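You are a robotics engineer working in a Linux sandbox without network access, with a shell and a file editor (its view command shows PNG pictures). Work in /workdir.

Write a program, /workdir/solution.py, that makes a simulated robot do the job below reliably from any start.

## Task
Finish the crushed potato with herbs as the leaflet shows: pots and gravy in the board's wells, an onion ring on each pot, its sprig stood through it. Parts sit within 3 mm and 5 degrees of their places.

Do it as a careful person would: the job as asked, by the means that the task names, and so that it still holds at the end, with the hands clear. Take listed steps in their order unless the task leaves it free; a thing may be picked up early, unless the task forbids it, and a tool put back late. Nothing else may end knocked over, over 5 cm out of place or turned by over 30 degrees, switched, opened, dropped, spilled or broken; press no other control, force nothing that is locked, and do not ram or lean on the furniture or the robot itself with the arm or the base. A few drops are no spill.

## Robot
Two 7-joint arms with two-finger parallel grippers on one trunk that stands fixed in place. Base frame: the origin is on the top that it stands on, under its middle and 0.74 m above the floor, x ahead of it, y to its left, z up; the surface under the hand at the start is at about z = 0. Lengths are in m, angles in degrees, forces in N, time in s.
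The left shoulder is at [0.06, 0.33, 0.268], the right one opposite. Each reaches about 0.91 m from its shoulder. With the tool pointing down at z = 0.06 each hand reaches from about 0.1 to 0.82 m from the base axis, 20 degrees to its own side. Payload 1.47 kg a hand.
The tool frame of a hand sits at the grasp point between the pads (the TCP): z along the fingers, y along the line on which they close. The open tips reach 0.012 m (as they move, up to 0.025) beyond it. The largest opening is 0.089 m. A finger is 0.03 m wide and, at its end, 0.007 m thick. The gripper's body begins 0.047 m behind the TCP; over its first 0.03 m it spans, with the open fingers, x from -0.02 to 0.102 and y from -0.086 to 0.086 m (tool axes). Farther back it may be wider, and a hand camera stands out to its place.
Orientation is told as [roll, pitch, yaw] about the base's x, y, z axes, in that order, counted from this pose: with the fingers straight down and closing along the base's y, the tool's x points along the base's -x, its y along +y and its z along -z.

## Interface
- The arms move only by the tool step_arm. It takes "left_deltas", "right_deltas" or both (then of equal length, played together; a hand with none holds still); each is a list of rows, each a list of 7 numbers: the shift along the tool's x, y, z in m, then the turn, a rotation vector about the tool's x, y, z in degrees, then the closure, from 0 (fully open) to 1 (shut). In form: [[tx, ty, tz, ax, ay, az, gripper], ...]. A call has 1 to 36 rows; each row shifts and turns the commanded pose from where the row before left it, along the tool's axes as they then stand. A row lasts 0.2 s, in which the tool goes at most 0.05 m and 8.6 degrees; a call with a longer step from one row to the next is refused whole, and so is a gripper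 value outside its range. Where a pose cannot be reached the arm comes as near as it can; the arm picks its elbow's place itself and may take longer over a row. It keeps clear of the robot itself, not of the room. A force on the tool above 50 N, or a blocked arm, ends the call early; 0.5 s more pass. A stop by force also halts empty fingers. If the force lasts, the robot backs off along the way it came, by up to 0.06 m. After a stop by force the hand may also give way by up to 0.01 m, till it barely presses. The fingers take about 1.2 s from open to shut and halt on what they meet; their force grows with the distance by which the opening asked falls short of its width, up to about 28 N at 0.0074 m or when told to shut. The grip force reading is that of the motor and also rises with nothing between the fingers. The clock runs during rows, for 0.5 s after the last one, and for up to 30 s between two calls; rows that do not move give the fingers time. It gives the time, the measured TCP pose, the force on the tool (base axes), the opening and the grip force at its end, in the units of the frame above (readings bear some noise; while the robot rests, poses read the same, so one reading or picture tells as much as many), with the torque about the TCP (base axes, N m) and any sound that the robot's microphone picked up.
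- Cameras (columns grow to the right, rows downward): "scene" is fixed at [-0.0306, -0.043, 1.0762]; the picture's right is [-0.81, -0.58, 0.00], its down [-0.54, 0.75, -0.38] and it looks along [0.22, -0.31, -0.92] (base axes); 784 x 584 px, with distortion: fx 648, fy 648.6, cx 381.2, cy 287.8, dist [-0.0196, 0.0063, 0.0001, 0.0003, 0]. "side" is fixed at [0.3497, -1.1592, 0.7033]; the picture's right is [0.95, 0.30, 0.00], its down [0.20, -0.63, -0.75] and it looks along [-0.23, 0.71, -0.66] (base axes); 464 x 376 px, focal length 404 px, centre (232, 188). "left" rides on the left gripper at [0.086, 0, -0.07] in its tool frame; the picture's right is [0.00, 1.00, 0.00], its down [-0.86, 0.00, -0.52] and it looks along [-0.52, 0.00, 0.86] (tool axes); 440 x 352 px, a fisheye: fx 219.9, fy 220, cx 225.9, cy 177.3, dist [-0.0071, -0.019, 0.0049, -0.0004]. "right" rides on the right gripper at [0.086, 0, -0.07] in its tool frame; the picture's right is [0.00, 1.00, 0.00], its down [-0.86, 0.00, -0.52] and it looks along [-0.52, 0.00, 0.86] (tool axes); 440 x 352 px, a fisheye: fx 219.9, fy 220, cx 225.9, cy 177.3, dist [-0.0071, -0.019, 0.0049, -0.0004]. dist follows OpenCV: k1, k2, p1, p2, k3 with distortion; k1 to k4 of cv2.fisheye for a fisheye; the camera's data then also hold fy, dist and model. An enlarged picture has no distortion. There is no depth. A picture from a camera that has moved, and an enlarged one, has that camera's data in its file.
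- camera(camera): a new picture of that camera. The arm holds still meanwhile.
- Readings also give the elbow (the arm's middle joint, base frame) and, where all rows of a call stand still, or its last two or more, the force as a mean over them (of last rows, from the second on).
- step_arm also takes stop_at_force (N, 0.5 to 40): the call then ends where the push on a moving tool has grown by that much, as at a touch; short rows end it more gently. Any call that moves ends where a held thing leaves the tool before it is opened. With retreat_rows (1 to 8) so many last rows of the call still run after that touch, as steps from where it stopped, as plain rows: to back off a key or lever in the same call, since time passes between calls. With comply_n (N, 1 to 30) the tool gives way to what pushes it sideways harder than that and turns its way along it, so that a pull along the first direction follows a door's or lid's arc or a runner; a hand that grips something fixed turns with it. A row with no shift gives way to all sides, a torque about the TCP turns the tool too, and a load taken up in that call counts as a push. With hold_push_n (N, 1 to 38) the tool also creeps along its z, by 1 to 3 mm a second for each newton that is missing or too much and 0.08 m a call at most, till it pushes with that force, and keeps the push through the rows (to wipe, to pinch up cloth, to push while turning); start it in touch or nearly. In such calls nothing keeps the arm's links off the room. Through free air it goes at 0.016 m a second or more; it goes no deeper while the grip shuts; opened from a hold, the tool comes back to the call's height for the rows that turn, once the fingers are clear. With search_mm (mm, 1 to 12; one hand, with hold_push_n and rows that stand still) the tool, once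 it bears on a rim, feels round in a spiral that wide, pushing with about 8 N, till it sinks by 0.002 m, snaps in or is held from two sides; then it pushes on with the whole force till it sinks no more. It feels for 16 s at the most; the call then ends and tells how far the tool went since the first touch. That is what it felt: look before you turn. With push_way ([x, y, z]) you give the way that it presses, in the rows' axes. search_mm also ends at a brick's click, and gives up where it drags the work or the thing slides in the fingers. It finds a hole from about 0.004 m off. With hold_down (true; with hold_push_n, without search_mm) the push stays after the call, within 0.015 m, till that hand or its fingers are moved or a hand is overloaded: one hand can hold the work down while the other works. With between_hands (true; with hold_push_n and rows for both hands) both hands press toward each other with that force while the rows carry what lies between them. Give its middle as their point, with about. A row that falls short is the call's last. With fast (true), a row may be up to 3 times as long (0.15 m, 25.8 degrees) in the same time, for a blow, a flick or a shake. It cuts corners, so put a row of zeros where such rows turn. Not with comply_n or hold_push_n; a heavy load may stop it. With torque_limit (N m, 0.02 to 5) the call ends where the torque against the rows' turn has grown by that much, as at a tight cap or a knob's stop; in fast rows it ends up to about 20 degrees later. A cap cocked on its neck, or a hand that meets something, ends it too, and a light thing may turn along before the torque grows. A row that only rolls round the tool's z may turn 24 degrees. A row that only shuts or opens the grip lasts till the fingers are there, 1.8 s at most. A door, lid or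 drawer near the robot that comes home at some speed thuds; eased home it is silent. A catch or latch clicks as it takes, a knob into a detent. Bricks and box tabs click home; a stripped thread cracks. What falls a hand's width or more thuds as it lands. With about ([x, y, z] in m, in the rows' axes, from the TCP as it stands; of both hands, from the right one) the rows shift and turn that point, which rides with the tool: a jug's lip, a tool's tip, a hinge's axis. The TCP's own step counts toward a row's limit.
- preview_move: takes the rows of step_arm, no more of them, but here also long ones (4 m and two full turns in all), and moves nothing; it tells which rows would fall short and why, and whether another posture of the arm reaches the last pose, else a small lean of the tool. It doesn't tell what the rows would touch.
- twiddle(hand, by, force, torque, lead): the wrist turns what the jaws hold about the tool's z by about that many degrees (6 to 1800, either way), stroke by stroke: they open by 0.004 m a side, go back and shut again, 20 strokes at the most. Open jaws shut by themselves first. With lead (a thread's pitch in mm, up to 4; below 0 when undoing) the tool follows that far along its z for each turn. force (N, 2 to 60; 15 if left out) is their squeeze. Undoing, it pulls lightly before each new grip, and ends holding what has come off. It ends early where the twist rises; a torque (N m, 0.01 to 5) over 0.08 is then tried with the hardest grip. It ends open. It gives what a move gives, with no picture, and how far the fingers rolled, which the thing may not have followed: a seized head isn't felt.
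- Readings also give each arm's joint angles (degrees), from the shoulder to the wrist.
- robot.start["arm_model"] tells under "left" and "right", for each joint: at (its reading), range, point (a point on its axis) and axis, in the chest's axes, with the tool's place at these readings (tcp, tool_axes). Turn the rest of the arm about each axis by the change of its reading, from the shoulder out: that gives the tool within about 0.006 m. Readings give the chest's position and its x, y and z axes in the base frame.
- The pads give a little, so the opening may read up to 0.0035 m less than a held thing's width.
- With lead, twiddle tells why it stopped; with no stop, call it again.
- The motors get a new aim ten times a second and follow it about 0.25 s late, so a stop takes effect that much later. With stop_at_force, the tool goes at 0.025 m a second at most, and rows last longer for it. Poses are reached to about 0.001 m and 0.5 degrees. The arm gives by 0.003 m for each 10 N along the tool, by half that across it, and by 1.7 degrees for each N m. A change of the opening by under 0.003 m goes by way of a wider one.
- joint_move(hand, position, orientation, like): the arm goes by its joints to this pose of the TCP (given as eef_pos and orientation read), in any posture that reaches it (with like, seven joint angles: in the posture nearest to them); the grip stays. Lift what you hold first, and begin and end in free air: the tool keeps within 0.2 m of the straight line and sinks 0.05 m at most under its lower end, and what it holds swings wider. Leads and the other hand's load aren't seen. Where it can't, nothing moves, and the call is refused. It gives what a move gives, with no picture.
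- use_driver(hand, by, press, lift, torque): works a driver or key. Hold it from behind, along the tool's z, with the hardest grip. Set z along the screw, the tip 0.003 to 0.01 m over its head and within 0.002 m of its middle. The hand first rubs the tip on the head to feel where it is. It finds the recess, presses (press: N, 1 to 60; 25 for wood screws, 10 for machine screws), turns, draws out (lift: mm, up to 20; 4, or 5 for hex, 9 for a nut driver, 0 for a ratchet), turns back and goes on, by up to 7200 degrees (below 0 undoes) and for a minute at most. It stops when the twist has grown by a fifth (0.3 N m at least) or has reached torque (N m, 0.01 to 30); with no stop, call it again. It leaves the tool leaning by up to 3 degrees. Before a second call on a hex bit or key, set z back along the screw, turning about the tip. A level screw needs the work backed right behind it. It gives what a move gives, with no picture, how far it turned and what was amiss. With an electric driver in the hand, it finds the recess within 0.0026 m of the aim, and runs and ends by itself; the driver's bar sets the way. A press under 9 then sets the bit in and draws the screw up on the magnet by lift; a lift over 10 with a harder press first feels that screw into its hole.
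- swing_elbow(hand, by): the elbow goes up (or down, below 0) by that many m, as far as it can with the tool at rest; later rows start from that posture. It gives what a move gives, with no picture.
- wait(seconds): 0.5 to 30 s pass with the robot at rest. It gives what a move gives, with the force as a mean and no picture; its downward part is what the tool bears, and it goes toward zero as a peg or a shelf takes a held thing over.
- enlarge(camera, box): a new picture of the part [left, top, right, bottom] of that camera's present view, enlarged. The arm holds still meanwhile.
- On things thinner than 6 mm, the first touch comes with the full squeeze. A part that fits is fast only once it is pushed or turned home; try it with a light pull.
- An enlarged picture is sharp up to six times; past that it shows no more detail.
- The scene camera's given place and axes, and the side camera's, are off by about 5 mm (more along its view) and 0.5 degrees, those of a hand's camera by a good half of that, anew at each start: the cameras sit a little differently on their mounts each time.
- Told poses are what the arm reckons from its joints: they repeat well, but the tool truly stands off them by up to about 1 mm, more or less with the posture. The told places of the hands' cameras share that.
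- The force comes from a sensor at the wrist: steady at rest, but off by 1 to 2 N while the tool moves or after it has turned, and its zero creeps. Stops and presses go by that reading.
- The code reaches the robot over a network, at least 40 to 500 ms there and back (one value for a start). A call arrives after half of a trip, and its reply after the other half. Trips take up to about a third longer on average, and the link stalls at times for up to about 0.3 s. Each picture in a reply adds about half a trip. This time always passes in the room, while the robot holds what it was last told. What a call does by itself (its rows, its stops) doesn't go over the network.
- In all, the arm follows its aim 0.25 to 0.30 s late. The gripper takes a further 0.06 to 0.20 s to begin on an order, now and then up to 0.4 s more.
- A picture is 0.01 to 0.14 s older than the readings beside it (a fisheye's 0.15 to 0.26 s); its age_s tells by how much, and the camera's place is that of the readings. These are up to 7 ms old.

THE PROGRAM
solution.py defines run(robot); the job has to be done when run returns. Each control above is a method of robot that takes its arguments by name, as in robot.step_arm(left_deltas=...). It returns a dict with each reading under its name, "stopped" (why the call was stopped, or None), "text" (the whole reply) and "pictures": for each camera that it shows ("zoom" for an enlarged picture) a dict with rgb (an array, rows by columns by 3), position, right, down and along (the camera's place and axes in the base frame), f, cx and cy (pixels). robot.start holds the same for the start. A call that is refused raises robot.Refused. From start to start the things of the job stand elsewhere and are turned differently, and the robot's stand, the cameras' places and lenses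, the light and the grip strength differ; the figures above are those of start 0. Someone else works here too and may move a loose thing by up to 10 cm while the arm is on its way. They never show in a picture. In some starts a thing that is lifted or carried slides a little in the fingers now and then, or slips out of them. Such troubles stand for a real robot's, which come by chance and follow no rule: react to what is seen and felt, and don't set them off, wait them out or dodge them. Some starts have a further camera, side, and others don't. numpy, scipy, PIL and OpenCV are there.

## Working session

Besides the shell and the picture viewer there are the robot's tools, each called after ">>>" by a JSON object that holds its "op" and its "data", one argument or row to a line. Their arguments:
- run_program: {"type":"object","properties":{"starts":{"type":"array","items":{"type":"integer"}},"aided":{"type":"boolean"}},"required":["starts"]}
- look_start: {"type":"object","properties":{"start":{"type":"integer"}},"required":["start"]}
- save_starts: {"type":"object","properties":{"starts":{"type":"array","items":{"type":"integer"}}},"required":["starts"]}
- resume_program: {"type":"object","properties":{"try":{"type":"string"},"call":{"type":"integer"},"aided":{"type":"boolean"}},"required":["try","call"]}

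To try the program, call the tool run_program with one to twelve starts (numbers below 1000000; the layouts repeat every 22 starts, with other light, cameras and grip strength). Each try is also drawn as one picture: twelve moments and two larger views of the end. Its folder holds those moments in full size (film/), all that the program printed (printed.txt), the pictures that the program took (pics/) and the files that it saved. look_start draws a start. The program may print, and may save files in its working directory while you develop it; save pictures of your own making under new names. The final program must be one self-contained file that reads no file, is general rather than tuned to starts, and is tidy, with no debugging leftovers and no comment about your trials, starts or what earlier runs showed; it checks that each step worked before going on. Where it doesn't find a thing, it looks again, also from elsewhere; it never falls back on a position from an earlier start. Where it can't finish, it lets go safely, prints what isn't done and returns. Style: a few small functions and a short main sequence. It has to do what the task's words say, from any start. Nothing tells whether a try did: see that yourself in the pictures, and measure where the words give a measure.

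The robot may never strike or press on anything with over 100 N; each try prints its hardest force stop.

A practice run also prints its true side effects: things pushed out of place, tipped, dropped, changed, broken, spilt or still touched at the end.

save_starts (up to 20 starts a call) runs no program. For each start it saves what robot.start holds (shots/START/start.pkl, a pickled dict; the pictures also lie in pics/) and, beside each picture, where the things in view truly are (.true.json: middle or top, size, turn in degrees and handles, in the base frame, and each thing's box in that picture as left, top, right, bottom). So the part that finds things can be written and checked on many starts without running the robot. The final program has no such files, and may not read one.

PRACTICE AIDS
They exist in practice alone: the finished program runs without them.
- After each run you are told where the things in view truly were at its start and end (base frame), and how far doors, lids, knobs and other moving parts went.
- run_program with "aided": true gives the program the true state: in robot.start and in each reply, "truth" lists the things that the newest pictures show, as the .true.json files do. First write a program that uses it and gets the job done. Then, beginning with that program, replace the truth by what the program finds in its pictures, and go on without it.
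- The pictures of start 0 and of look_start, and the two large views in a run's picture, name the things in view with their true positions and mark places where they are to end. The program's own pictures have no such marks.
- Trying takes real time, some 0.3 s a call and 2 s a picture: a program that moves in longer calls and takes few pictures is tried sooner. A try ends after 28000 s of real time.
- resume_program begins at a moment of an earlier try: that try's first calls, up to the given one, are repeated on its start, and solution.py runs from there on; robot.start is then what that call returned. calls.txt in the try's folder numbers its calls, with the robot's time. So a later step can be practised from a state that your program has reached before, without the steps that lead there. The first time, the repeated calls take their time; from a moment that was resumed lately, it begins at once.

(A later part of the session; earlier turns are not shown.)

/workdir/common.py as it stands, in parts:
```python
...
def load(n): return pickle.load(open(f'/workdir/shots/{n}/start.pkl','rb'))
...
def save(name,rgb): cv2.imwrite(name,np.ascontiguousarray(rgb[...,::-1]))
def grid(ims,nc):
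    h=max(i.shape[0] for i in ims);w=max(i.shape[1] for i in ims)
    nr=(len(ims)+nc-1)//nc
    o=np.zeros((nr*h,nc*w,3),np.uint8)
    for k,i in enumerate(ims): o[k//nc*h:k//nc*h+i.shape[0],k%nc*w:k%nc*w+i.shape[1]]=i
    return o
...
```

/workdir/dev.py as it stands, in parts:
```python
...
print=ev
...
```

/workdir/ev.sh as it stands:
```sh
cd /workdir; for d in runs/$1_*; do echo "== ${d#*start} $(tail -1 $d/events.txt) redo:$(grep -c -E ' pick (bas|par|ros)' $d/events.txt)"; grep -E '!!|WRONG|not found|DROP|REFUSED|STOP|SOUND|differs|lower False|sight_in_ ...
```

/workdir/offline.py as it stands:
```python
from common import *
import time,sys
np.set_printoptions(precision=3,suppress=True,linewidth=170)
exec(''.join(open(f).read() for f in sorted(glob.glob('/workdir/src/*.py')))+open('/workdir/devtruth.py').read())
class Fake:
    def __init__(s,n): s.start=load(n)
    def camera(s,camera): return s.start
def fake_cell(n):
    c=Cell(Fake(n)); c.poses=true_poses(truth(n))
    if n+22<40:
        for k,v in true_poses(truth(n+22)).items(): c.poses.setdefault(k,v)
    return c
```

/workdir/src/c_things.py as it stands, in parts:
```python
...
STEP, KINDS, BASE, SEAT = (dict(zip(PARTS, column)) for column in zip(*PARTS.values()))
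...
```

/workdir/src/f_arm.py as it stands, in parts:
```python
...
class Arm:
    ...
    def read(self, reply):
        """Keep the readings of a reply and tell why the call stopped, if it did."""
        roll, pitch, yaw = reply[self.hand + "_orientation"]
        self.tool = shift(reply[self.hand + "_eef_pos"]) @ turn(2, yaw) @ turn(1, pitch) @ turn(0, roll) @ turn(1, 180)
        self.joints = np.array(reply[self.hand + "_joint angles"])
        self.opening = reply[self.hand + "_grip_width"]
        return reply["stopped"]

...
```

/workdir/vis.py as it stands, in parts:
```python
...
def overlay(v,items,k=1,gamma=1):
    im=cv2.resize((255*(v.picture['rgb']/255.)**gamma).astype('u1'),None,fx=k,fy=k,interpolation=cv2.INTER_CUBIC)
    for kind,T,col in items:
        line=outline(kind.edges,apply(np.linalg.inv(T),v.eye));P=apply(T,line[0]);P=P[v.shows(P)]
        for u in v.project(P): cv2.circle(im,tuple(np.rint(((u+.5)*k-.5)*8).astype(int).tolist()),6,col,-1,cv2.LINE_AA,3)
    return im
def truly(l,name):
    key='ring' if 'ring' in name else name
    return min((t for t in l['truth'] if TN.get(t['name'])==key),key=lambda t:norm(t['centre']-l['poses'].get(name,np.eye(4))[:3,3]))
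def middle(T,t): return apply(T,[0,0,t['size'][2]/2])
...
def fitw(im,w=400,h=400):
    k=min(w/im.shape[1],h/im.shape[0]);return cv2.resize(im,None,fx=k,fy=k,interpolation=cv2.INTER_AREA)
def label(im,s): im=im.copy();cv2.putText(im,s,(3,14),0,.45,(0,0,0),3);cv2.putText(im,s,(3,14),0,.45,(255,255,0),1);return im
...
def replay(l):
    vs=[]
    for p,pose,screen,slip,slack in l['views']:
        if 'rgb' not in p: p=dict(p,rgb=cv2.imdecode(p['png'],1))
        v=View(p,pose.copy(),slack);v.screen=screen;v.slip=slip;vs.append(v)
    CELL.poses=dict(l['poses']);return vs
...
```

>>> {"op": "run_program", "data": {
  "starts": [123,128,129,130,131,132,133,134],
  "aided": true
}}

```text
start 123: the program ran to its end; ended at 1530 s after 685 calls; force stops 0; side effects: none; picture: runs/041_start123/film.png
truly, at the start (base frame, m): tasting board middle [0.309, 0.063, 0.015], turned -98.0 degrees; red potato pot middle [0.276, 0.461, 0.023], turned 1.0 degrees; onion ring middle [0.259, -0.413, 0.006], turned -103.0 degrees; parsley sprig middle [0.501, -0.157, 0.017], turned 92.0 degrees; black potato pot middle [0.163, 0.16, 0.023], turned 174.0 degrees; onion ring middle [0.07, -0.077, 0.006], turned 113.0 degrees; purple basil sprig middle [0.416, -0.379, 0.016], turned 126.0 degrees; blue potato pot middle [0.401, 0.493, 0.023], turned 19.0 degrees; onion ring middle [0.172, -0.324, 0.006], turned 108.0 degrees; rosemary sprig middle [0.35, -0.184, 0.058], turned -88.0 degrees; gravy pourer middle [0.363, 0.381, 0.03], turned -147.0 degrees; herb stand middle [0.352, -0.241, 0.014], turned -88.0 degrees; leaflet middle [0.579, 0.11, 0.133], turned -93.0 degrees; garnish slate middle [0.252, -0.247, 0.003], turned -90.0 degrees
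truly, at the end (base frame, m): tasting board middle [0.309, 0.063, 0.015], turned -98.0 degrees; red potato pot middle [0.326, 0.188, 0.041], turned -83.0 degrees; onion ring middle [0.313, 0.098, 0.069], turned -39.0 degrees; parsley sprig middle [0.326, 0.185, 0.079], turned -97.0 degrees; black potato pot middle [0.313, 0.098, 0.041], turned 143.0 degrees; onion ring middle [0.302, 0.008, 0.069], turned 115.0 degrees; purple basil sprig middle [0.315, 0.097, 0.081], turned 156.0 degrees; blue potato pot middle [0.302, 0.008, 0.041], turned -88.0 degrees; onion ring middle [0.327, 0.187, 0.069], turned 103.0 degrees; rosemary sprig middle [0.303, 0.006, 0.09], turned -56.0 degrees; gravy pourer middle [0.289, -0.076, 0.048], turned -98.0 degrees; sea salt box middle [0.127, -0.735, 0.009], turned -84.0 degrees; gravy stock box middle [0.227, -0.725, 0.009], turned -84.0 degrees; herb rub tin middle [0.327, -0.73, 0.009], turned -90.0 degrees; post sleeve middle [0.402, 0.848, 0.101], turned -90.0 degrees

start 128: the program ran to its end; ended at 1211 s after 574 calls; force stops 0; side effects: none; picture: runs/041_start128/film.png
truly, at the start (base frame, m): tasting board middle [0.207, 0.059, 0.015], turned 94.0 degrees; red potato pot middle [0.496, 0.378, 0.023], turned -157.0 degrees; onion ring middle [0.287, -0.201, 0.011], turned -74.0 degrees; parsley sprig middle [0.245, -0.435, 0.017], turned 95.0 degrees; black potato pot middle [0.371, 0.246, 0.023], turned -91.0 degrees; onion ring middle [0.363, -0.101, 0.006], turned 17.0 degrees; purple basil sprig middle [0.517, -0.375, 0.016], turned 64.0 degrees; blue potato pot middle [0.385, 0.118, 0.023], turned 112.0 degrees; onion ring middle [0.058, -0.149, 0.006], turned -44.0 degrees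; rosemary sprig middle [0.358, -0.193, 0.058], turned -90.0 degrees; gravy pourer middle [0.314, 0.384, 0.03], turned 27.0 degrees; herb stand middle [0.357, -0.25, 0.014], turned -90.0 degrees; leaflet middle [0.584, 0.089, 0.133], turned -87.0 degrees; garnish slate middle [0.244, -0.241, 0.003], turned -91.0 degrees
truly, at the end (base frame, m): tasting board middle [0.207, 0.059, 0.015], turned 94.0 degrees; red potato pot middle [0.216, -0.065, 0.041], turned 74.0 degrees; onion ring middle [0.217, -0.066, 0.069], turned 49.0 degrees; parsley sprig middle [0.218, -0.066, 0.079], turned -141.0 degrees; black potato pot middle [0.21, 0.024, 0.041], turned -127.0 degrees; onion ring middle [0.211, 0.024, 0.069], turned 12.0 degrees; purple basil sprig middle [0.21, 0.026, 0.081], turned -72.0 degrees; blue potato pot middle [0.202, 0.115, 0.041], turned 136.0 degrees; onion ring middle [0.202, 0.114, 0.069], turned -117.0 degrees; rosemary sprig middle [0.204, 0.113, 0.09], turned -110.0 degrees; gravy pourer middle [0.196, 0.199, 0.048], turned 94.0 degrees; sea salt box middle [0.127, -0.735, 0.009], turned -84.0 degrees; gravy stock box middle [0.227, -0.725, 0.009], turned -84.0 degrees; herb rub tin middle [0.327, -0.73, 0.009], turned -90.0 degrees; post sleeve middle [0.402, 0.848, 0.101], turned -90.0 degrees

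start 129: the program ran to its end; ended at 1149 s after 517 calls; force stops 0; side effects: none; picture: runs/041_start129/film.png
truly, at the start (base frame, m): tasting board middle [0.277, -0.009, 0.015], turned -90.0 degrees; red potato pot middle [0.343, 0.412, 0.023], turned 4.0 degrees; onion ring middle [0.121, -0.005, 0.006], turned 14.0 degrees; parsley sprig middle [0.184, -0.478, 0.017], turned -117.0 degrees; black potato pot middle [0.16, 0.173, 0.023], turned 5.0 degrees; onion ring middle [0.401, -0.107, 0.006], turned -141.0 degrees; purple basil sprig middle [0.473, -0.373, 0.016], turned -10.0 degrees; blue potato pot middle [0.496, 0.366, 0.023], turned -120.0 degrees; onion ring middle [0.405, -0.175, 0.006], turned -137.0 degrees; rosemary sprig middle [0.341, -0.341, 0.058], turned -77.0 degrees; gravy pourer middle [0.416, 0.158, 0.03], turned 169.0 degrees; herb stand middle [0.352, -0.397, 0.014], turned -77.0 degrees; garnish slate middle [0.252, -0.347, 0.003], turned -90.0 degrees; leaflet middle [0.612, -0.021, 0.133], turned -88.0 degrees
truly, at the end (base frame, m): tasting board middle [0.277, -0.009, 0.015], turned -90.0 degrees; red potato pot middle [0.278, 0.117, 0.041], turned -51.0 degrees; onion ring middle [0.277, -0.064, 0.069], turned 28.0 degrees; parsley sprig middle [0.278, 0.115, 0.079], turned -90.0 degrees; black potato pot middle [0.277, 0.026, 0.041], turned 4.0 degrees; onion ring middle [0.276, 0.025, 0.069], turned -111.0 degrees; purple basil sprig middle [0.278, 0.024, 0.081], turned -58.0 degrees; blue potato pot middle [0.277, -0.064, 0.041], turned -173.0 degrees; onion ring middle [0.277, 0.116, 0.069], turned -135.0 degrees; rosemary sprig middle [0.276, -0.066, 0.09], turned -23.0 degrees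; gravy pourer middle [0.276, -0.149, 0.048], turned -91.0 degrees; sea salt box middle [0.127, -0.835, 0.009], turned -84.0 degrees; gravy stock box middle [0.227, -0.825, 0.009], turned -84.0 degrees; steel cross middle [0.274, 0.875, 0.009], turned -82.0 degrees; post sleeve middle [0.402, 0.748, 0.101], turned -90.0 degrees; herb rub tin middle [0.327, -0.83, 0.009], turned -90.0 degrees

start 130: the program ran to its end; ended at 1311 s after 668 calls; force stops 0; side effects: none; picture: runs/041_start130/film.png
truly, at the start (base frame, m): tasting board middle [0.249, -0.322, 0.015], turned -81.0 degrees; red potato pot middle [0.064, -0.116, 0.023], turned 84.0 degrees; onion ring middle [0.216, -0.635, 0.011], turned 12.0 degrees; parsley sprig middle [0.461, -0.728, 0.017], turned -90.0 degrees; black potato pot middle [0.12, -0.017, 0.023], turned -74.0 degrees; onion ring middle [0.4, -0.409, 0.006], turned 24.0 degrees; purple basil sprig middle [0.157, -0.604, 0.016], turned -4.0 degrees; blue potato pot middle [0.399, -0.27, 0.023], turned 82.0 degrees; onion ring middle [0.474, -0.641, 0.006], turned -101.0 degrees; rosemary sprig middle [0.358, -0.593, 0.058], turned -90.0 degrees; gravy pourer middle [0.398, -0.025, 0.03], turned -98.0 degrees; garnish slate middle [0.258, -0.647, 0.003], turned -98.0 degrees; herb stand middle [0.357, -0.65, 0.014], turned -90.0 degrees; leaflet middle [0.574, -0.341, 0.133], turned -91.0 degrees
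truly, at the end (base frame, m): tasting board middle [0.249, -0.322, 0.015], turned -81.0 degrees; red potato pot middle [0.23, -0.199, 0.041], turned 106.0 degrees; onion ring middle [0.244, -0.286, 0.069], turned 46.0 degrees; parsley sprig middle [0.4, -0.628, 0.041], turned -55.0 degrees; black potato pot middle [0.244, -0.287, 0.041], turned -88.0 degrees; onion ring middle [0.231, -0.198, 0.069], turned 120.0 degrees; purple basil sprig middle [0.244, -0.289, 0.081], turned -125.0 degrees; blue potato pot middle [0.256, -0.376, 0.041], turned 124.0 degrees; onion ring middle [0.256, -0.376, 0.069], turned -64.0 degrees; rosemary sprig middle [0.255, -0.377, 0.09], turned -157.0 degrees; gravy pourer middle [0.27, -0.461, 0.048], turned -81.0 degrees; garnish slate middle [0.257, -0.649, 0.003], turned -98.0 degrees; steel cross middle [0.274, 0.575, 0.009], turned -82.0 degrees

start 131: the program ran to its end; ended at 984 s after 490 calls; force stops 0; side effects: none; picture: runs/041_start131/film.png
truly, at the start (base frame, m): tasting board middle [0.305, 0.208, 0.015], turned 87.0 degrees; red potato pot middle [0.177, 0.46, 0.023], turned 110.0 degrees; onion ring middle [0.156, 0.204, 0.006], turned -60.0 degrees; parsley sprig middle [0.09, 0.094, 0.017], turned -125.0 degrees; black potato pot middle [0.147, 0.58, 0.023], turned -36.0 degrees; onion ring middle [0.14, -0.133, 0.01], turned 23.0 degrees; purple basil sprig middle [0.426, 0.153, 0.016], turned -4.0 degrees; blue potato pot middle [0.442, 0.553, 0.023], turned 4.0 degrees; onion ring middle [0.241, -0.302, 0.006], turned -129.0 degrees; rosemary sprig middle [0.347, -0.027, 0.058], turned -82.0 degrees; gravy pourer middle [0.348, 0.47, 0.03], turned 102.0 degrees;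 herb stand middle [0.354, -0.084, 0.014], turned -82.0 degrees; leaflet middle [0.599, 0.175, 0.133], turned -97.0 degrees; garnish slate middle [0.192, -0.135, 0.003], turned -68.0 degrees
truly, at the end (base frame, m): tasting board middle [0.305, 0.208, 0.015], turned 87.0 degrees; red potato pot middle [0.299, 0.083, 0.041], turned 29.0 degrees; onion ring middle [0.303, 0.172, 0.069], turned -65.0 degrees; parsley sprig middle [0.3, 0.081, 0.079], turned -124.0 degrees; black potato pot middle [0.303, 0.173, 0.041], turned -148.0 degrees; onion ring middle [0.308, 0.263, 0.069], turned 23.0 degrees; purple basil sprig middle [0.303, 0.171, 0.081], turned -108.0 degrees; blue potato pot middle [0.307, 0.263, 0.041], turned -77.0 degrees; onion ring middle [0.298, 0.083, 0.069], turned -104.0 degrees; rosemary sprig middle [0.306, 0.261, 0.09], turned -59.0 degrees; gravy pourer middle [0.312, 0.347, 0.048], turned 87.0 degrees; sea salt box middle [0.127, -0.635, 0.009], turned -84.0 degrees; gravy stock box middle [0.227, -0.625, 0.009], turned -84.0 degrees; herb rub tin middle [0.327, -0.63, 0.009], turned -90.0 degrees

start 132: the program ran to its end; ended at 1375 s after 579 calls; force stops 0; side effects: none; picture: runs/041_start132/film.png
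truly, at the start (base frame, m): tasting board middle [0.232, -0.28, 0.015], turned -90.0 degrees; red potato pot middle [0.503, 0.053, 0.023], turned -98.0 degrees; onion ring middle [0.135, -0.681, 0.012], turned -45.0 degrees; parsley sprig middle [0.362, -0.359, 0.017], turned 123.0 degrees; black potato pot middle [0.369, -0.035, 0.023], turned -87.0 degrees; onion ring middle [0.3, -0.757, 0.006], turned -36.0 degrees; purple basil sprig middle [0.418, -0.584, 0.016], turned -137.0 degrees; blue potato pot middle [0.256, -0.029, 0.023], turned -78.0 degrees; onion ring middle [0.366, -0.445, 0.006], turned -33.0 degrees; rosemary sprig middle [0.293, -0.531, 0.058], turned -96.0 degrees; gravy pourer middle [0.12, -0.063, 0.03], turned 67.0 degrees; leaflet middle [0.561, -0.276, 0.133], turned -86.0 degrees; garnish slate middle [0.096, -0.615, 0.003], turned -66.0 degrees; herb stand middle [0.286, -0.588, 0.014], turned -96.0 degrees
truly, at the end (base frame, m): tasting board middle [0.232, -0.28, 0.015], turned -90.0 degrees; red potato pot middle [0.232, -0.155, 0.041], turned -144.0 degrees; onion ring middle [0.233, -0.336, 0.069], turned 36.0 degrees; parsley sprig middle [0.232, -0.157, 0.079], turned -90.0 degrees; black potato pot middle [0.231, -0.244, 0.041], turned -71.0 degrees; onion ring middle [0.232, -0.244, 0.069], turned 23.0 degrees; purple basil sprig middle [0.231, -0.247, 0.081], turned -106.0 degrees; blue potato pot middle [0.232, -0.335, 0.041], turned -165.0 degrees; onion ring middle [0.233, -0.154, 0.069], turned 44.0 degrees; rosemary sprig middle [0.232, -0.337, 0.09], turned -65.0 degrees; gravy pourer middle [0.232, -0.419, 0.048], turned -90.0 degrees; garnish slate middle [0.097, -0.615, 0.003], turned -66.0 degrees; steel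 cross middle [0.224, 0.625, 0.009], turned -82.0 degrees; skewer middle [0.354, 0.663, 0.081], turned -90.0 degrees; skewer middle [0.354, 0.623, 0.081], turned -90.0 degrees; skewer middle [0.354, 0.583, 0.081], turned -90.0 degrees

start 133: the program ran to its end; ended at 1445 s after 617 calls; force stops 0; side effects: none; picture: runs/041_start133/film.png
truly, at the start (base frame, m): tasting board middle [0.264, -0.305, 0.015], turned -94.0 degrees; red potato pot middle [0.046, -0.129, 0.023], turned -141.0 degrees; onion ring middle [0.431, -0.402, 0.006], turned -88.0 degrees; parsley sprig middle [0.444, -0.698, 0.017], turned 25.0 degrees; black potato pot middle [0.395, -0.218, 0.023], turned -149.0 degrees; onion ring middle [0.422, -0.484, 0.006], turned -33.0 degrees; purple basil sprig middle [0.456, -0.59, 0.016], turned 178.0 degrees; blue potato pot middle [0.409, 0.016, 0.023], turned 59.0 degrees; onion ring middle [0.143, -0.587, 0.006], turned 72.0 degrees; rosemary sprig middle [0.332, -0.591, 0.058], turned -87.0 degrees; gravy pourer middle [0.186, -0.064, 0.03], turned 155.0 degrees; leaflet middle [0.602, -0.399, 0.133], turned -91.0 degrees; herb stand middle [0.334, -0.648, 0.014], turned -87.0 degrees; garnish slate middle [0.252, -0.647, 0.003], turned -90.0 degrees
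truly, at the end (base frame, m): tasting board middle [0.264, -0.305, 0.015], turned -94.0 degrees; red potato pot middle [0.273, -0.181, 0.041], turned -69.0 degrees; onion ring middle [0.268, -0.269, 0.069], turned 80.0 degrees; parsley sprig middle [0.271, -0.182, 0.079], turned -107.0 degrees; black potato pot middle [0.266, -0.269, 0.041], turned -157.0 degrees; onion ring middle [0.262, -0.359, 0.069], turned 60.0 degrees; purple basil sprig middle [0.267, -0.271, 0.081], turned -78.0 degrees; blue potato pot middle [0.261, -0.359, 0.041], turned -16.0 degrees; onion ring middle [0.274, -0.182, 0.069], turned 103.0 degrees; rosemary sprig middle [0.263, -0.361, 0.09], turned -42.0 degrees; gravy pourer middle [0.255, -0.445, 0.048], turned -94.0 degrees; garnish slate middle [0.252, -0.647, 0.003], turned -90.0 degrees; steel cross middle [0.274, 0.575, 0.009], turned -82.0 degrees; herb stand middle [0.334, -0.648, 0.014], turned -87.0 degrees

start 134: the program ran to its end; ended at 1069 s after 462 calls; force stops 0; side effects: none; picture: runs/041_start134/film.png
truly, at the start (base frame, m): tasting board middle [0.262, 0.008, 0.015], turned -91.0 degrees; red potato pot middle [0.423, 0.064, 0.023], turned 79.0 degrees; onion ring middle [0.11, -0.22, 0.006], turned -119.0 degrees; parsley sprig middle [0.169, -0.405, 0.017], turned -13.0 degrees; black potato pot middle [0.336, 0.252, 0.023], turned -64.0 degrees; onion ring middle [0.298, -0.544, 0.006], turned 86.0 degrees; purple basil sprig middle [0.399, -0.156, 0.016], turned 134.0 degrees; blue potato pot middle [0.213, 0.301, 0.023], turned -70.0 degrees; onion ring middle [0.273, -0.352, 0.012], turned 81.0 degrees; rosemary sprig middle [0.385, -0.309, 0.058], turned -90.0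 degrees; gravy pourer middle [0.148, 0.084, 0.03], turned -14.0 degrees; herb stand middle [0.385, -0.366, 0.014], turned -90.0 degrees; garnish slate middle [0.267, -0.361, 0.003], turned -94.0 degrees; leaflet middle [0.583, -0.028, 0.133], turned -94.0 degrees
truly, at the end (base frame, m): tasting board middle [0.262, 0.008, 0.015], turned -91.0 degrees; red potato pot middle [0.265, 0.134, 0.041], turned 97.0 degrees; onion ring middle [0.26, -0.046, 0.069], turned 135.0 degrees; parsley sprig middle [0.264, 0.136, 0.079], turned -92.0 degrees; black potato pot middle [0.263, 0.044, 0.041], turned -162.0 degrees; onion ring middle [0.265, 0.134, 0.069], turned -161.0 degrees; purple basil sprig middle [0.262, 0.042, 0.081], turned -106.0 degrees; blue potato pot middle [0.259, -0.046, 0.041], turned -107.0 degrees; onion ring middle [0.263, 0.045, 0.069], turned 158.0 degrees; rosemary sprig middle [0.261, -0.047, 0.09], turned -33.0 degrees; gravy pourer middle [0.258, -0.132, 0.048], turned -92.0 degrees; sea salt box middle [0.127, -0.835, 0.009], turned -84.0 degrees; gravy stock box middle [0.227, -0.825, 0.009], turned -84.0 degrees; post sleeve middle [0.402, 0.748, 0.101], turned -90.0 degrees; herb rub tin middle [0.327, -0.83, 0.009], turned -90.0 degrees; skewer middle [0.404, 0.833, 0.081], turned -90.0 degrees
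```

```bash
cd /workdir && python judge.py 041 && bash ev.sh 041
```

```text
041_start123 ok ring 1.4 sprig 3.0/3 | ring 0.0 sprig 2.2/2 | ring 0.0 sprig 2.3/2 | yaw 0
041_start128 ok ring 1.4 sprig 2.2/2 | ring 1.0 sprig 2.0/3 | ring 1.0 sprig 2.9/2 | yaw 0
041_start129 ok ring 1.4 sprig 2.0/2 | ring 1.4 sprig 2.2/3 | ring 0.0 sprig 2.3/2 | yaw -1
041_start130 FAIL ['parsley sprig'] ring 1.4 sprig 463.0/180 | ring 1.0 sprig 2.0/2 | ring 0.0 sprig 1.5/2 | yaw 0
041_start131 ok ring 1.0 sprig 2.2/3 | ring 1.0 sprig 2.0/2 | ring 1.0 sprig 2.3/2 | yaw 0
041_start132 ok ring 1.4 sprig 2.0/3 | ring 1.0 sprig 3.0/4 | ring 1.4 sprig 2.1/2 | yaw 0
041_start133 ok ring 1.4 sprig 2.2/2 | ring 2.0 sprig 2.2/2 | ring 1.0 sprig 2.9/1 | yaw 0
041_start134 ok ring 0.0 sprig 2.2/2 | ring 1.0 sprig 2.2/3 | ring 1.0 sprig 2.3/2 | yaw -1
== 123  1530 All parts sit in their places. redo:5
  216  STOP 215.8 stopped in row 4 right hand: the held thing left the tool; the commanded pose is now the measured one
  216  !! pick the black pot has slipped
  398  !! pick the blue pot has been moved
== 128  1210 All parts sit in their places. redo:5
  654  !! pick the fingers did not get the parsley
== 129  1149 All parts sit in their places. redo:5
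   46 find_all [] WRONG [basil off 19 tilt 90 z 16] cpu 15
== 130  1310 Not done: parsley redo:5
   43 find_all [] WRONG [basil off 24 tilt 90 z 16] cpu 16
  188  !! pick the fingers did not get the black pot
  703 sight_in_hand False_ at [ 0.244 -0.286 0.107] lean 0 | err [-0.2 0.1 -1.6] tilt 0.0 share 0.00 cpu 4
  774  STOP 774.3 stopped right hand: the held thing left the tool; the commanded pose is now the measured one
  774  SOUND 774.3 thud
  774  !! put stopped right hand: the held thing left the tool; the commanded pose is now the measured one
  812 find_all [] WRONG [parsley off 19 tilt 180 z 41] cpu 9
  969  !! inspect the parsley is not where it was
 1012 find_all [] WRONG [parsley off 21 tilt 180 z 41] cpu 9
 1033  !! inspect the parsley is not where it was
 1069 find_all [] WRONG [parsley off 23 tilt 180 z 41] cpu 7
 1087  !! inspect the parsley is not where it was
 1127 find_all [] WRONG [parsley off 22 tilt 180 z 41] cpu 8
 1182  !! pick the parsley has been moved
 1222 find_all [] WRONG [parsley off 17 tilt 180 z 41] cpu 9
 1243  !! inspect the parsley is not where it was
 1282 find_all [] WRONG [parsley off 21 tilt 180 z 41] cpu 10
 1303  !! inspect the parsley is not where it was
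== 131   984 All parts sit in their places. redo:4
  611 REFUSED joint_move it found no way there; nothing moved {hand: left position: array[ 0.245 -0.14  0.248] orientation: array[
== 132  1375 All parts sit in their places. redo:4
  334 lower False 5.1 cpu 0
  403  !! inspect the gravy is not where it was
 1163  !! inspect the red pot is not where it was
== 133  1444 All parts sit in their places. redo:6
   52 find_all [] WRONG [parsley off 20 tilt 90 z 17] cpu 16
  420  !! pick the fingers did not get the first ring
  464 find_all [] WRONG [parsley off 21 tilt 90 z 17] cpu 11
  516  !! put no clear way for the right arm
== 134  1068 All parts sit in their places. redo:3
  282  !! pick the fingers did not get the blue pot
  322 find_all [] WRONG [parsley off 24 tilt 90 z 17] cpu 15
```

```bash
cd /workdir && awk '$1>=690' runs/041_start130/events.txt | cut -c1-140 | head -42; echo; awk '$1>=310 && $1<480' runs/041_start132/events.txt | cut -c1-140; grep -E 'basil|red pot' runs/041_start132/events.txt | cut -c1-140 | tail -12; awk '$1>=464 && $1<620' runs/041_start133/events.txt | cut -c1-140
```

```text
  703 sight_in_hand False_ at [ 0.244 -0.286 0.107] lean 0 | err [-0.2 0.1 -1.6] tilt 0.0 share 0.00 cpu 4
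  717 sight_in_hand True at [ 0.242 -0.286 0.108] lean 1 | err [-1.3 -0. -1. ] tilt 0.0 share 0.86 cpu 4
  725 lower True -0.5 cpu 0
  731 put cpu 8
  742 inspect right basil seat [ 0.1 -0.5 0. ] lean 3.5 yaw 0.0 | err [-1.5 -0.1 0.3] tilt 2.0 share 0.92 cpu 2
  742 choose_move parsley right 2.8 True cpu 2
  753 inspect right parsley at [ 0.501 -0.728 0.016] lean 90 | err [-0.5 0.7 -1.3] tilt 90.0 share 0.29 cpu 4
  753 choose_move parsley right 3.0 True cpu 2
  771 pick parsley 0.0347 cpu 1
  774  STOP 774.3 stopped right hand: the held thing left the tool; the commanded pose is now the measured one
  774  SOUND 774.3 thud
  774  !! put stopped right hand: the held thing left the tool; the commanded pose is now the measured one
  774 Setback: stopped right hand: the held thing left the tool; the commanded pose is now the measured one
  812 find_all [] WRONG [parsley off 19 tilt 180 z 41] cpu 9
  812 choose_move parsley None inf True cpu 1
  812 choose_move rosemary right 0.5 True cpu 1
  832 inspect right rosemary at [ 0.356 -0.592 0.006] lean 0 | err [-1.9 0.4 -0.5] tilt 1.0 share 0.82 cpu 2
  832 choose_move rosemary right 0.5 True cpu 1
  849 pick rosemary 0.0227 cpu 1
  866 sight_in_hand True at [ 0.26 -0.377 0.11 ] lean 1 | err [ 1.5 -0.4 2.4] tilt 1.0 share 0.97 cpu 4
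  874 lower True 2.0 cpu 0
  880 put cpu 4
  896 inspect right rosemary seat [-1. 0.3 0.1] lean 7.0 yaw 0.1 | err [-0.3 -0.1 0.5] tilt 7.0 share 0.86 cpu 2
  896 choose_move rosemary right 1.1 True cpu 1
  911 pick rosemary 0.022 cpu 0
  930 sight_in_hand True at [ 0.257 -0.376 0.109] lean 0 | err [-0.1 -0.1 0.2] tilt 0.0 share 0.99 cpu 4
  938 lower True 0.6 cpu 0
  944 put cpu 4
  960 inspect right rosemary seat [-0.3 0.5 0. ] lean 3.8 yaw 0.1 | err [-1.1 -0.3 -0.2] tilt 2.0 share 0.78 cpu 3
  960 choose_move parsley None inf True cpu 2
  969  !! inspect the parsley is not where it was
  969 Setback: the parsley is not where it was
 1012 find_all [] WRONG [parsley off 21 tilt 180 z 41] cpu 9
 1012 choose_move parsley None inf True cpu 2
 1033  !! inspect the parsley is not where it was
 1033 Setback: the parsley is not where it was
 1069 find_all [] WRONG [parsley off 23 tilt 180 z 41] cpu 7
 1069 choose_move parsley None inf True cpu 2
 1087  !! inspect the parsley is not where it was
 1087 Setback: the parsley is not where it was
 1127 find_all [] WRONG [parsley off 22 tilt 180 z 41] cpu 8
 1127 choose_move parsley None inf True cpu 2

  315 sight_in_hand True at [ 0.232 -0.335 0.087] lean 1 | err [-0.2 0.2 -0.1] tilt 0.0 share 0.66 cpu 1
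  334 lower False 5.1 cpu 0
  354 sight_in_hand True at [ 0.231 -0.334 0.085] lean 2 | err [-1.2 0.7 -0.5] tilt 2.0 share 0.63 cpu 5
  363 lower True 2.2 cpu 0
  366 put cpu 6
  381 inspect right blue pot seat [0.6 0.2 0.5] lean 0.2 yaw -45.8 | err [-0.9 -0.8 -1.3] tilt 0.0 share 0.27 cpu 13
  381 choose_move gravy right 1.1 True cpu 1
  403  !! inspect the gravy is not where it was
  403 Setback: the gravy is not where it was
  473 find_all []  [] cpu 10
  473 choose_move gravy right 2.2 True cpu 1
  151 inspect left red pot seat [-0.7 0.8 0.1] lean 0.2 yaw -118.7 | err [-0.3 0.7 -1.8] tilt 0.0 share 0.31 cpu 17
  675 choose_move basil right 2.5 True cpu 1
  683 inspect right basil at [ 0.447 -0.616 0.014] lean 90 | err [-0.2 -0.4 -1.7] tilt 90.0 share 0.33 cpu 4
  683 choose_move basil right 3.2 True cpu 2
  702 pick basil 0.0326 cpu 1
  759 inspect right basil seat [-0.6 -0. 0. ] lean 3.7 yaw -0.0 | err [-0.1 0. 0.4] tilt 4.0 share 0.94 cpu 2
 1044 inspect right red pot seat [ 1.4 -2.9 -2.3] lean 4.5 yaw 0.3 | err [-1.2 -0.4 -2.1] tilt 0.0 share 0.27 cpu 20
 1156 inspect right basil seat [-0.6 -0. 0. ] lean 4.2 yaw -0.0 | err [ 0.3 0.3 -0.2] tilt 4.0 share 0.95 cpu 2
 1163  !! inspect the red pot is not where it was
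 1163 Setback: the red pot is not where it was
 1234 inspect right red pot seat [-1.4 0.8 -0.8] lean 0.2 yaw 0.1 | err [ 0.8 1.9 -0.8] tilt 0.0 share 0.23 cpu 22
 1352 inspect right basil seat [-0.6 -0. 0. ] lean 4.5 yaw -0.0 | err [-0.5 -0.6 0.1] tilt 4.0 share 0.78 cpu 2
  464 find_all [] WRONG [parsley off 21 tilt 90 z 17] cpu 11
  464 choose_move first ring right 3.4 True cpu 2
  486 inspect right first ring at [ 0.479 -0.355 0. ] lean 0 | err [0.9 0. 0. ] tilt 0.0 share 0.99 cpu 2
  486 choose_move first ring right 3.4 True cpu 2
  516 pick first ring 0.0363 cpu 4
  516  !! put no clear way for the right arm
  516 Setback: no clear way for the right arm
  604 find_all []  [] cpu 10
  604 choose_move first ring right 0.9 True cpu 1
```

```bash
cd /workdir && cat > t4.py <<'EOF'
exec(open('vis.py').read())
L=pickle.load(open(f'runs/{sys.argv[1]}/log.pkl','rb'));a,b=map(float,sys.argv[2:4]);names=sys.argv[4:]
ims=[];last=None
for i,l in enumerate(L):
    if a<l['t']<b and l['name'] in names and (l['t'],l['name'])!=last: 
        last=l['t'],l['name'];l=max((m for m in L if (m['t'],m['name'])==last),key=lambda m:np.nan_to_num(m['share']))
        t=truly(l,l['name']);T=l['after']
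        print(i,round(l['t']),l['tag'],l['name'],len(l['views']),round(l['share'],2),t['centre'],t['tilt'],middle(T,t),T[:3,2])
        vs=replay(l)
        for v in vs: ims.append(label(fitw(overlay(v,[(KINDS[l['name']],l['after'],(255,0,0))],1,.8),330,300),'%d %.2f'%(i,l['share'])))
save('v1.png',grid(ims,5))
EOF
python t4.py 041_start130 730 1200 parsley
```

```text
161 753 gauge_sprig parsley 2 1.0 [0.461, -0.728, 0.017] 90 [ 0.46  -0.727  0.016] [-1.     0.006  0.001]
164 762 recheck parsley 1 1.0 [0.461, -0.728, 0.017] 90 [ 0.46  -0.727  0.016] [-1.     0.005  0.001]
179 969 gauge_sprig parsley 2 0.28 [0.4, -0.628, 0.041] 180 [ 0.406 -0.617  0.035] [-0.483 -0.576 -0.659]
182 1033 gauge_sprig parsley 2 0.27 [0.4, -0.628, 0.041] 180 [ 0.414 -0.625  0.035] [-0.747 -0.082 -0.659]
185 1087 gauge_sprig parsley 2 0.36 [0.4, -0.628, 0.041] 180 [ 0.422 -0.616  0.015] [-0.939 -0.307  0.156]
188 1146 gauge_sprig parsley 2 0.46 [0.4, -0.628, 0.041] 180 [ 0.409 -0.645  0.025] [-0.503  0.864 -0.026]
191 1182 recheck parsley 1 0.01 [0.4, -0.628, 0.041] 180 [ 0.409 -0.645  0.025] [-0.503  0.864 -0.026]
```

View /workdir/v1.png

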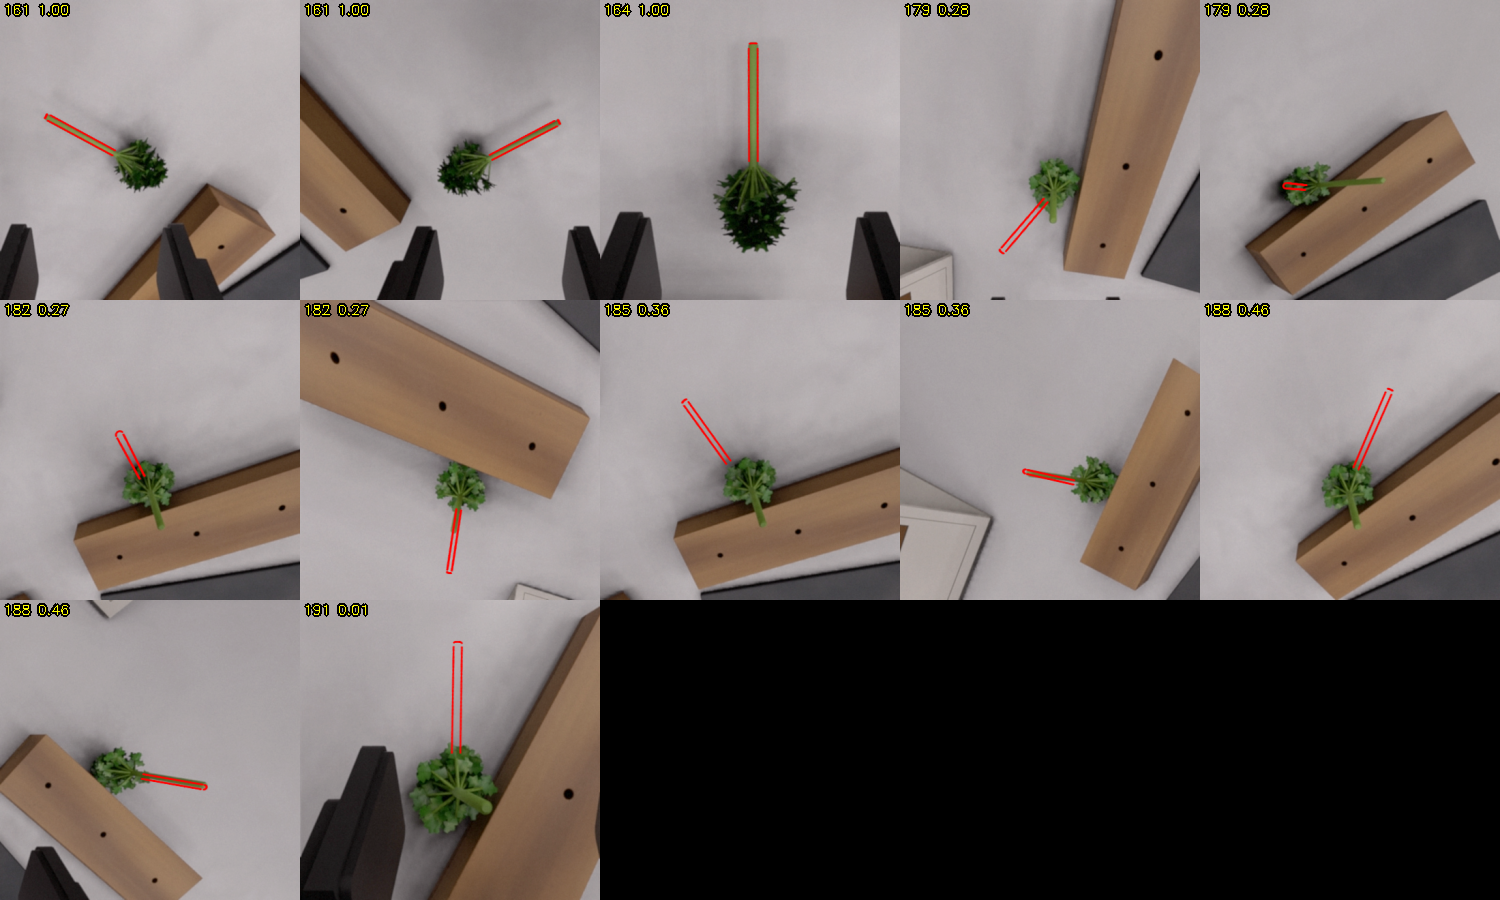

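```bash
cd /workdir && cp v1.png v0.png; python t4.py 041_start132 370 1240 'red pot' gravy | grep -v sight; grep -h Setback runs/04[01]_*/events.txt runs/039_*/events.txt | sed -E 's/^ *[0-9]+ //' | sort | uniq -c | sort -rn
```

```text
124 403 gauge_round gravy 2 0.01 [0.174, -0.047, 0.03] 0 [ 0.122 -0.056  0.031] [-0.019 -0.275  0.961]
144 492 gauge_round gravy 2 0.94 [0.174, -0.047, 0.03] 0 [ 0.174 -0.046  0.03 ] [-0.003  0.001  1.   ]
146 501 recheck gravy 1 0.88 [0.174, -0.047, 0.03] 0 [ 0.174 -0.046  0.03 ] [-0.003  0.     1.   ]
150 535 gauge_round gravy 2 0.96 [0.232, -0.419, 0.048] 0 [ 0.231 -0.42   0.048] [0.003 0.004 1.   ]
155 580 inspect red pot 2 0.65 [0.233, -0.155, 0.041] 0 [ 0.233 -0.154  0.041] [-0.002 -0.004  1.   ]
191 949 inspect red pot 2 0.67 [0.232, -0.155, 0.041] 0 [ 0.233 -0.154  0.041] [-0.002 -0.004  1.   ]
202 1044 gauge_round red pot 2 0.67 [0.232, -0.155, 0.041] 0 [ 0.231 -0.155  0.039] [0.057 0.048 0.997]
259 1119 gauge_round gravy 2 0.98 [0.232, -0.419, 0.048] 0 [ 0.231 -0.42   0.047] [0.004 0.005 1.   ]
260 1130 inspect red pot 2 0.49 [0.232, -0.155, 0.041] 0 [ 0.231 -0.156  0.039] [0.057 0.048 0.997]
268 1163 inspect red pot 2 0.43 [0.232, -0.155, 0.041] 0 [ 0.231 -0.156  0.039] [0.057 0.048 0.997]
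269 1224 inspect red pot 2 0.68 [0.232, -0.155, 0.041] 0 [ 0.232 -0.155  0.041] [-0.001 -0.003  1.   ]
272 1234 gauge_round red pot 2 0.65 [0.232, -0.155, 0.041] 0 [ 0.234 -0.155  0.04 ] [-0.062  0.04   0.997]
      8 Setback: the parsley is not where it was
      8 Setback: enough
      2 Setback: the parsley has been moved
      2 Setback: the fingers did not get the first ring
      2 Setback: the fingers did not get the black pot
      2 Setback: stopped right hand: the held thing left the tool; the commanded pose is now the measured one
      2 Setback: it found no way there; nothing moved
      1 Setback: the rosemary is not where it was
      1 Setback: the rosemary has shifted
      1 Setback: the rosemary has been moved
      1 Setback: the rosemary does not go down into its place
      1 Setback: the red pot is not where it was
      1 Setback: the red pot has shifted
      1 Setback: the left arm took another posture
      1 Setback: the gravy is not where it was
      1 Setback: the gravy has been moved
      1 Setback: the fingers did not get the second ring
      1 Setback: the fingers did not get the parsley
      1 Setback: the fingers did not get the blue pot
      1 Setback: the blue pot has shifted
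      1 Setback: the blue pot has been moved
      1 Setback: the black pot has slipped
      1 Setback: the black pot has been moved
      1 Setback: no clear way for the right arm
```

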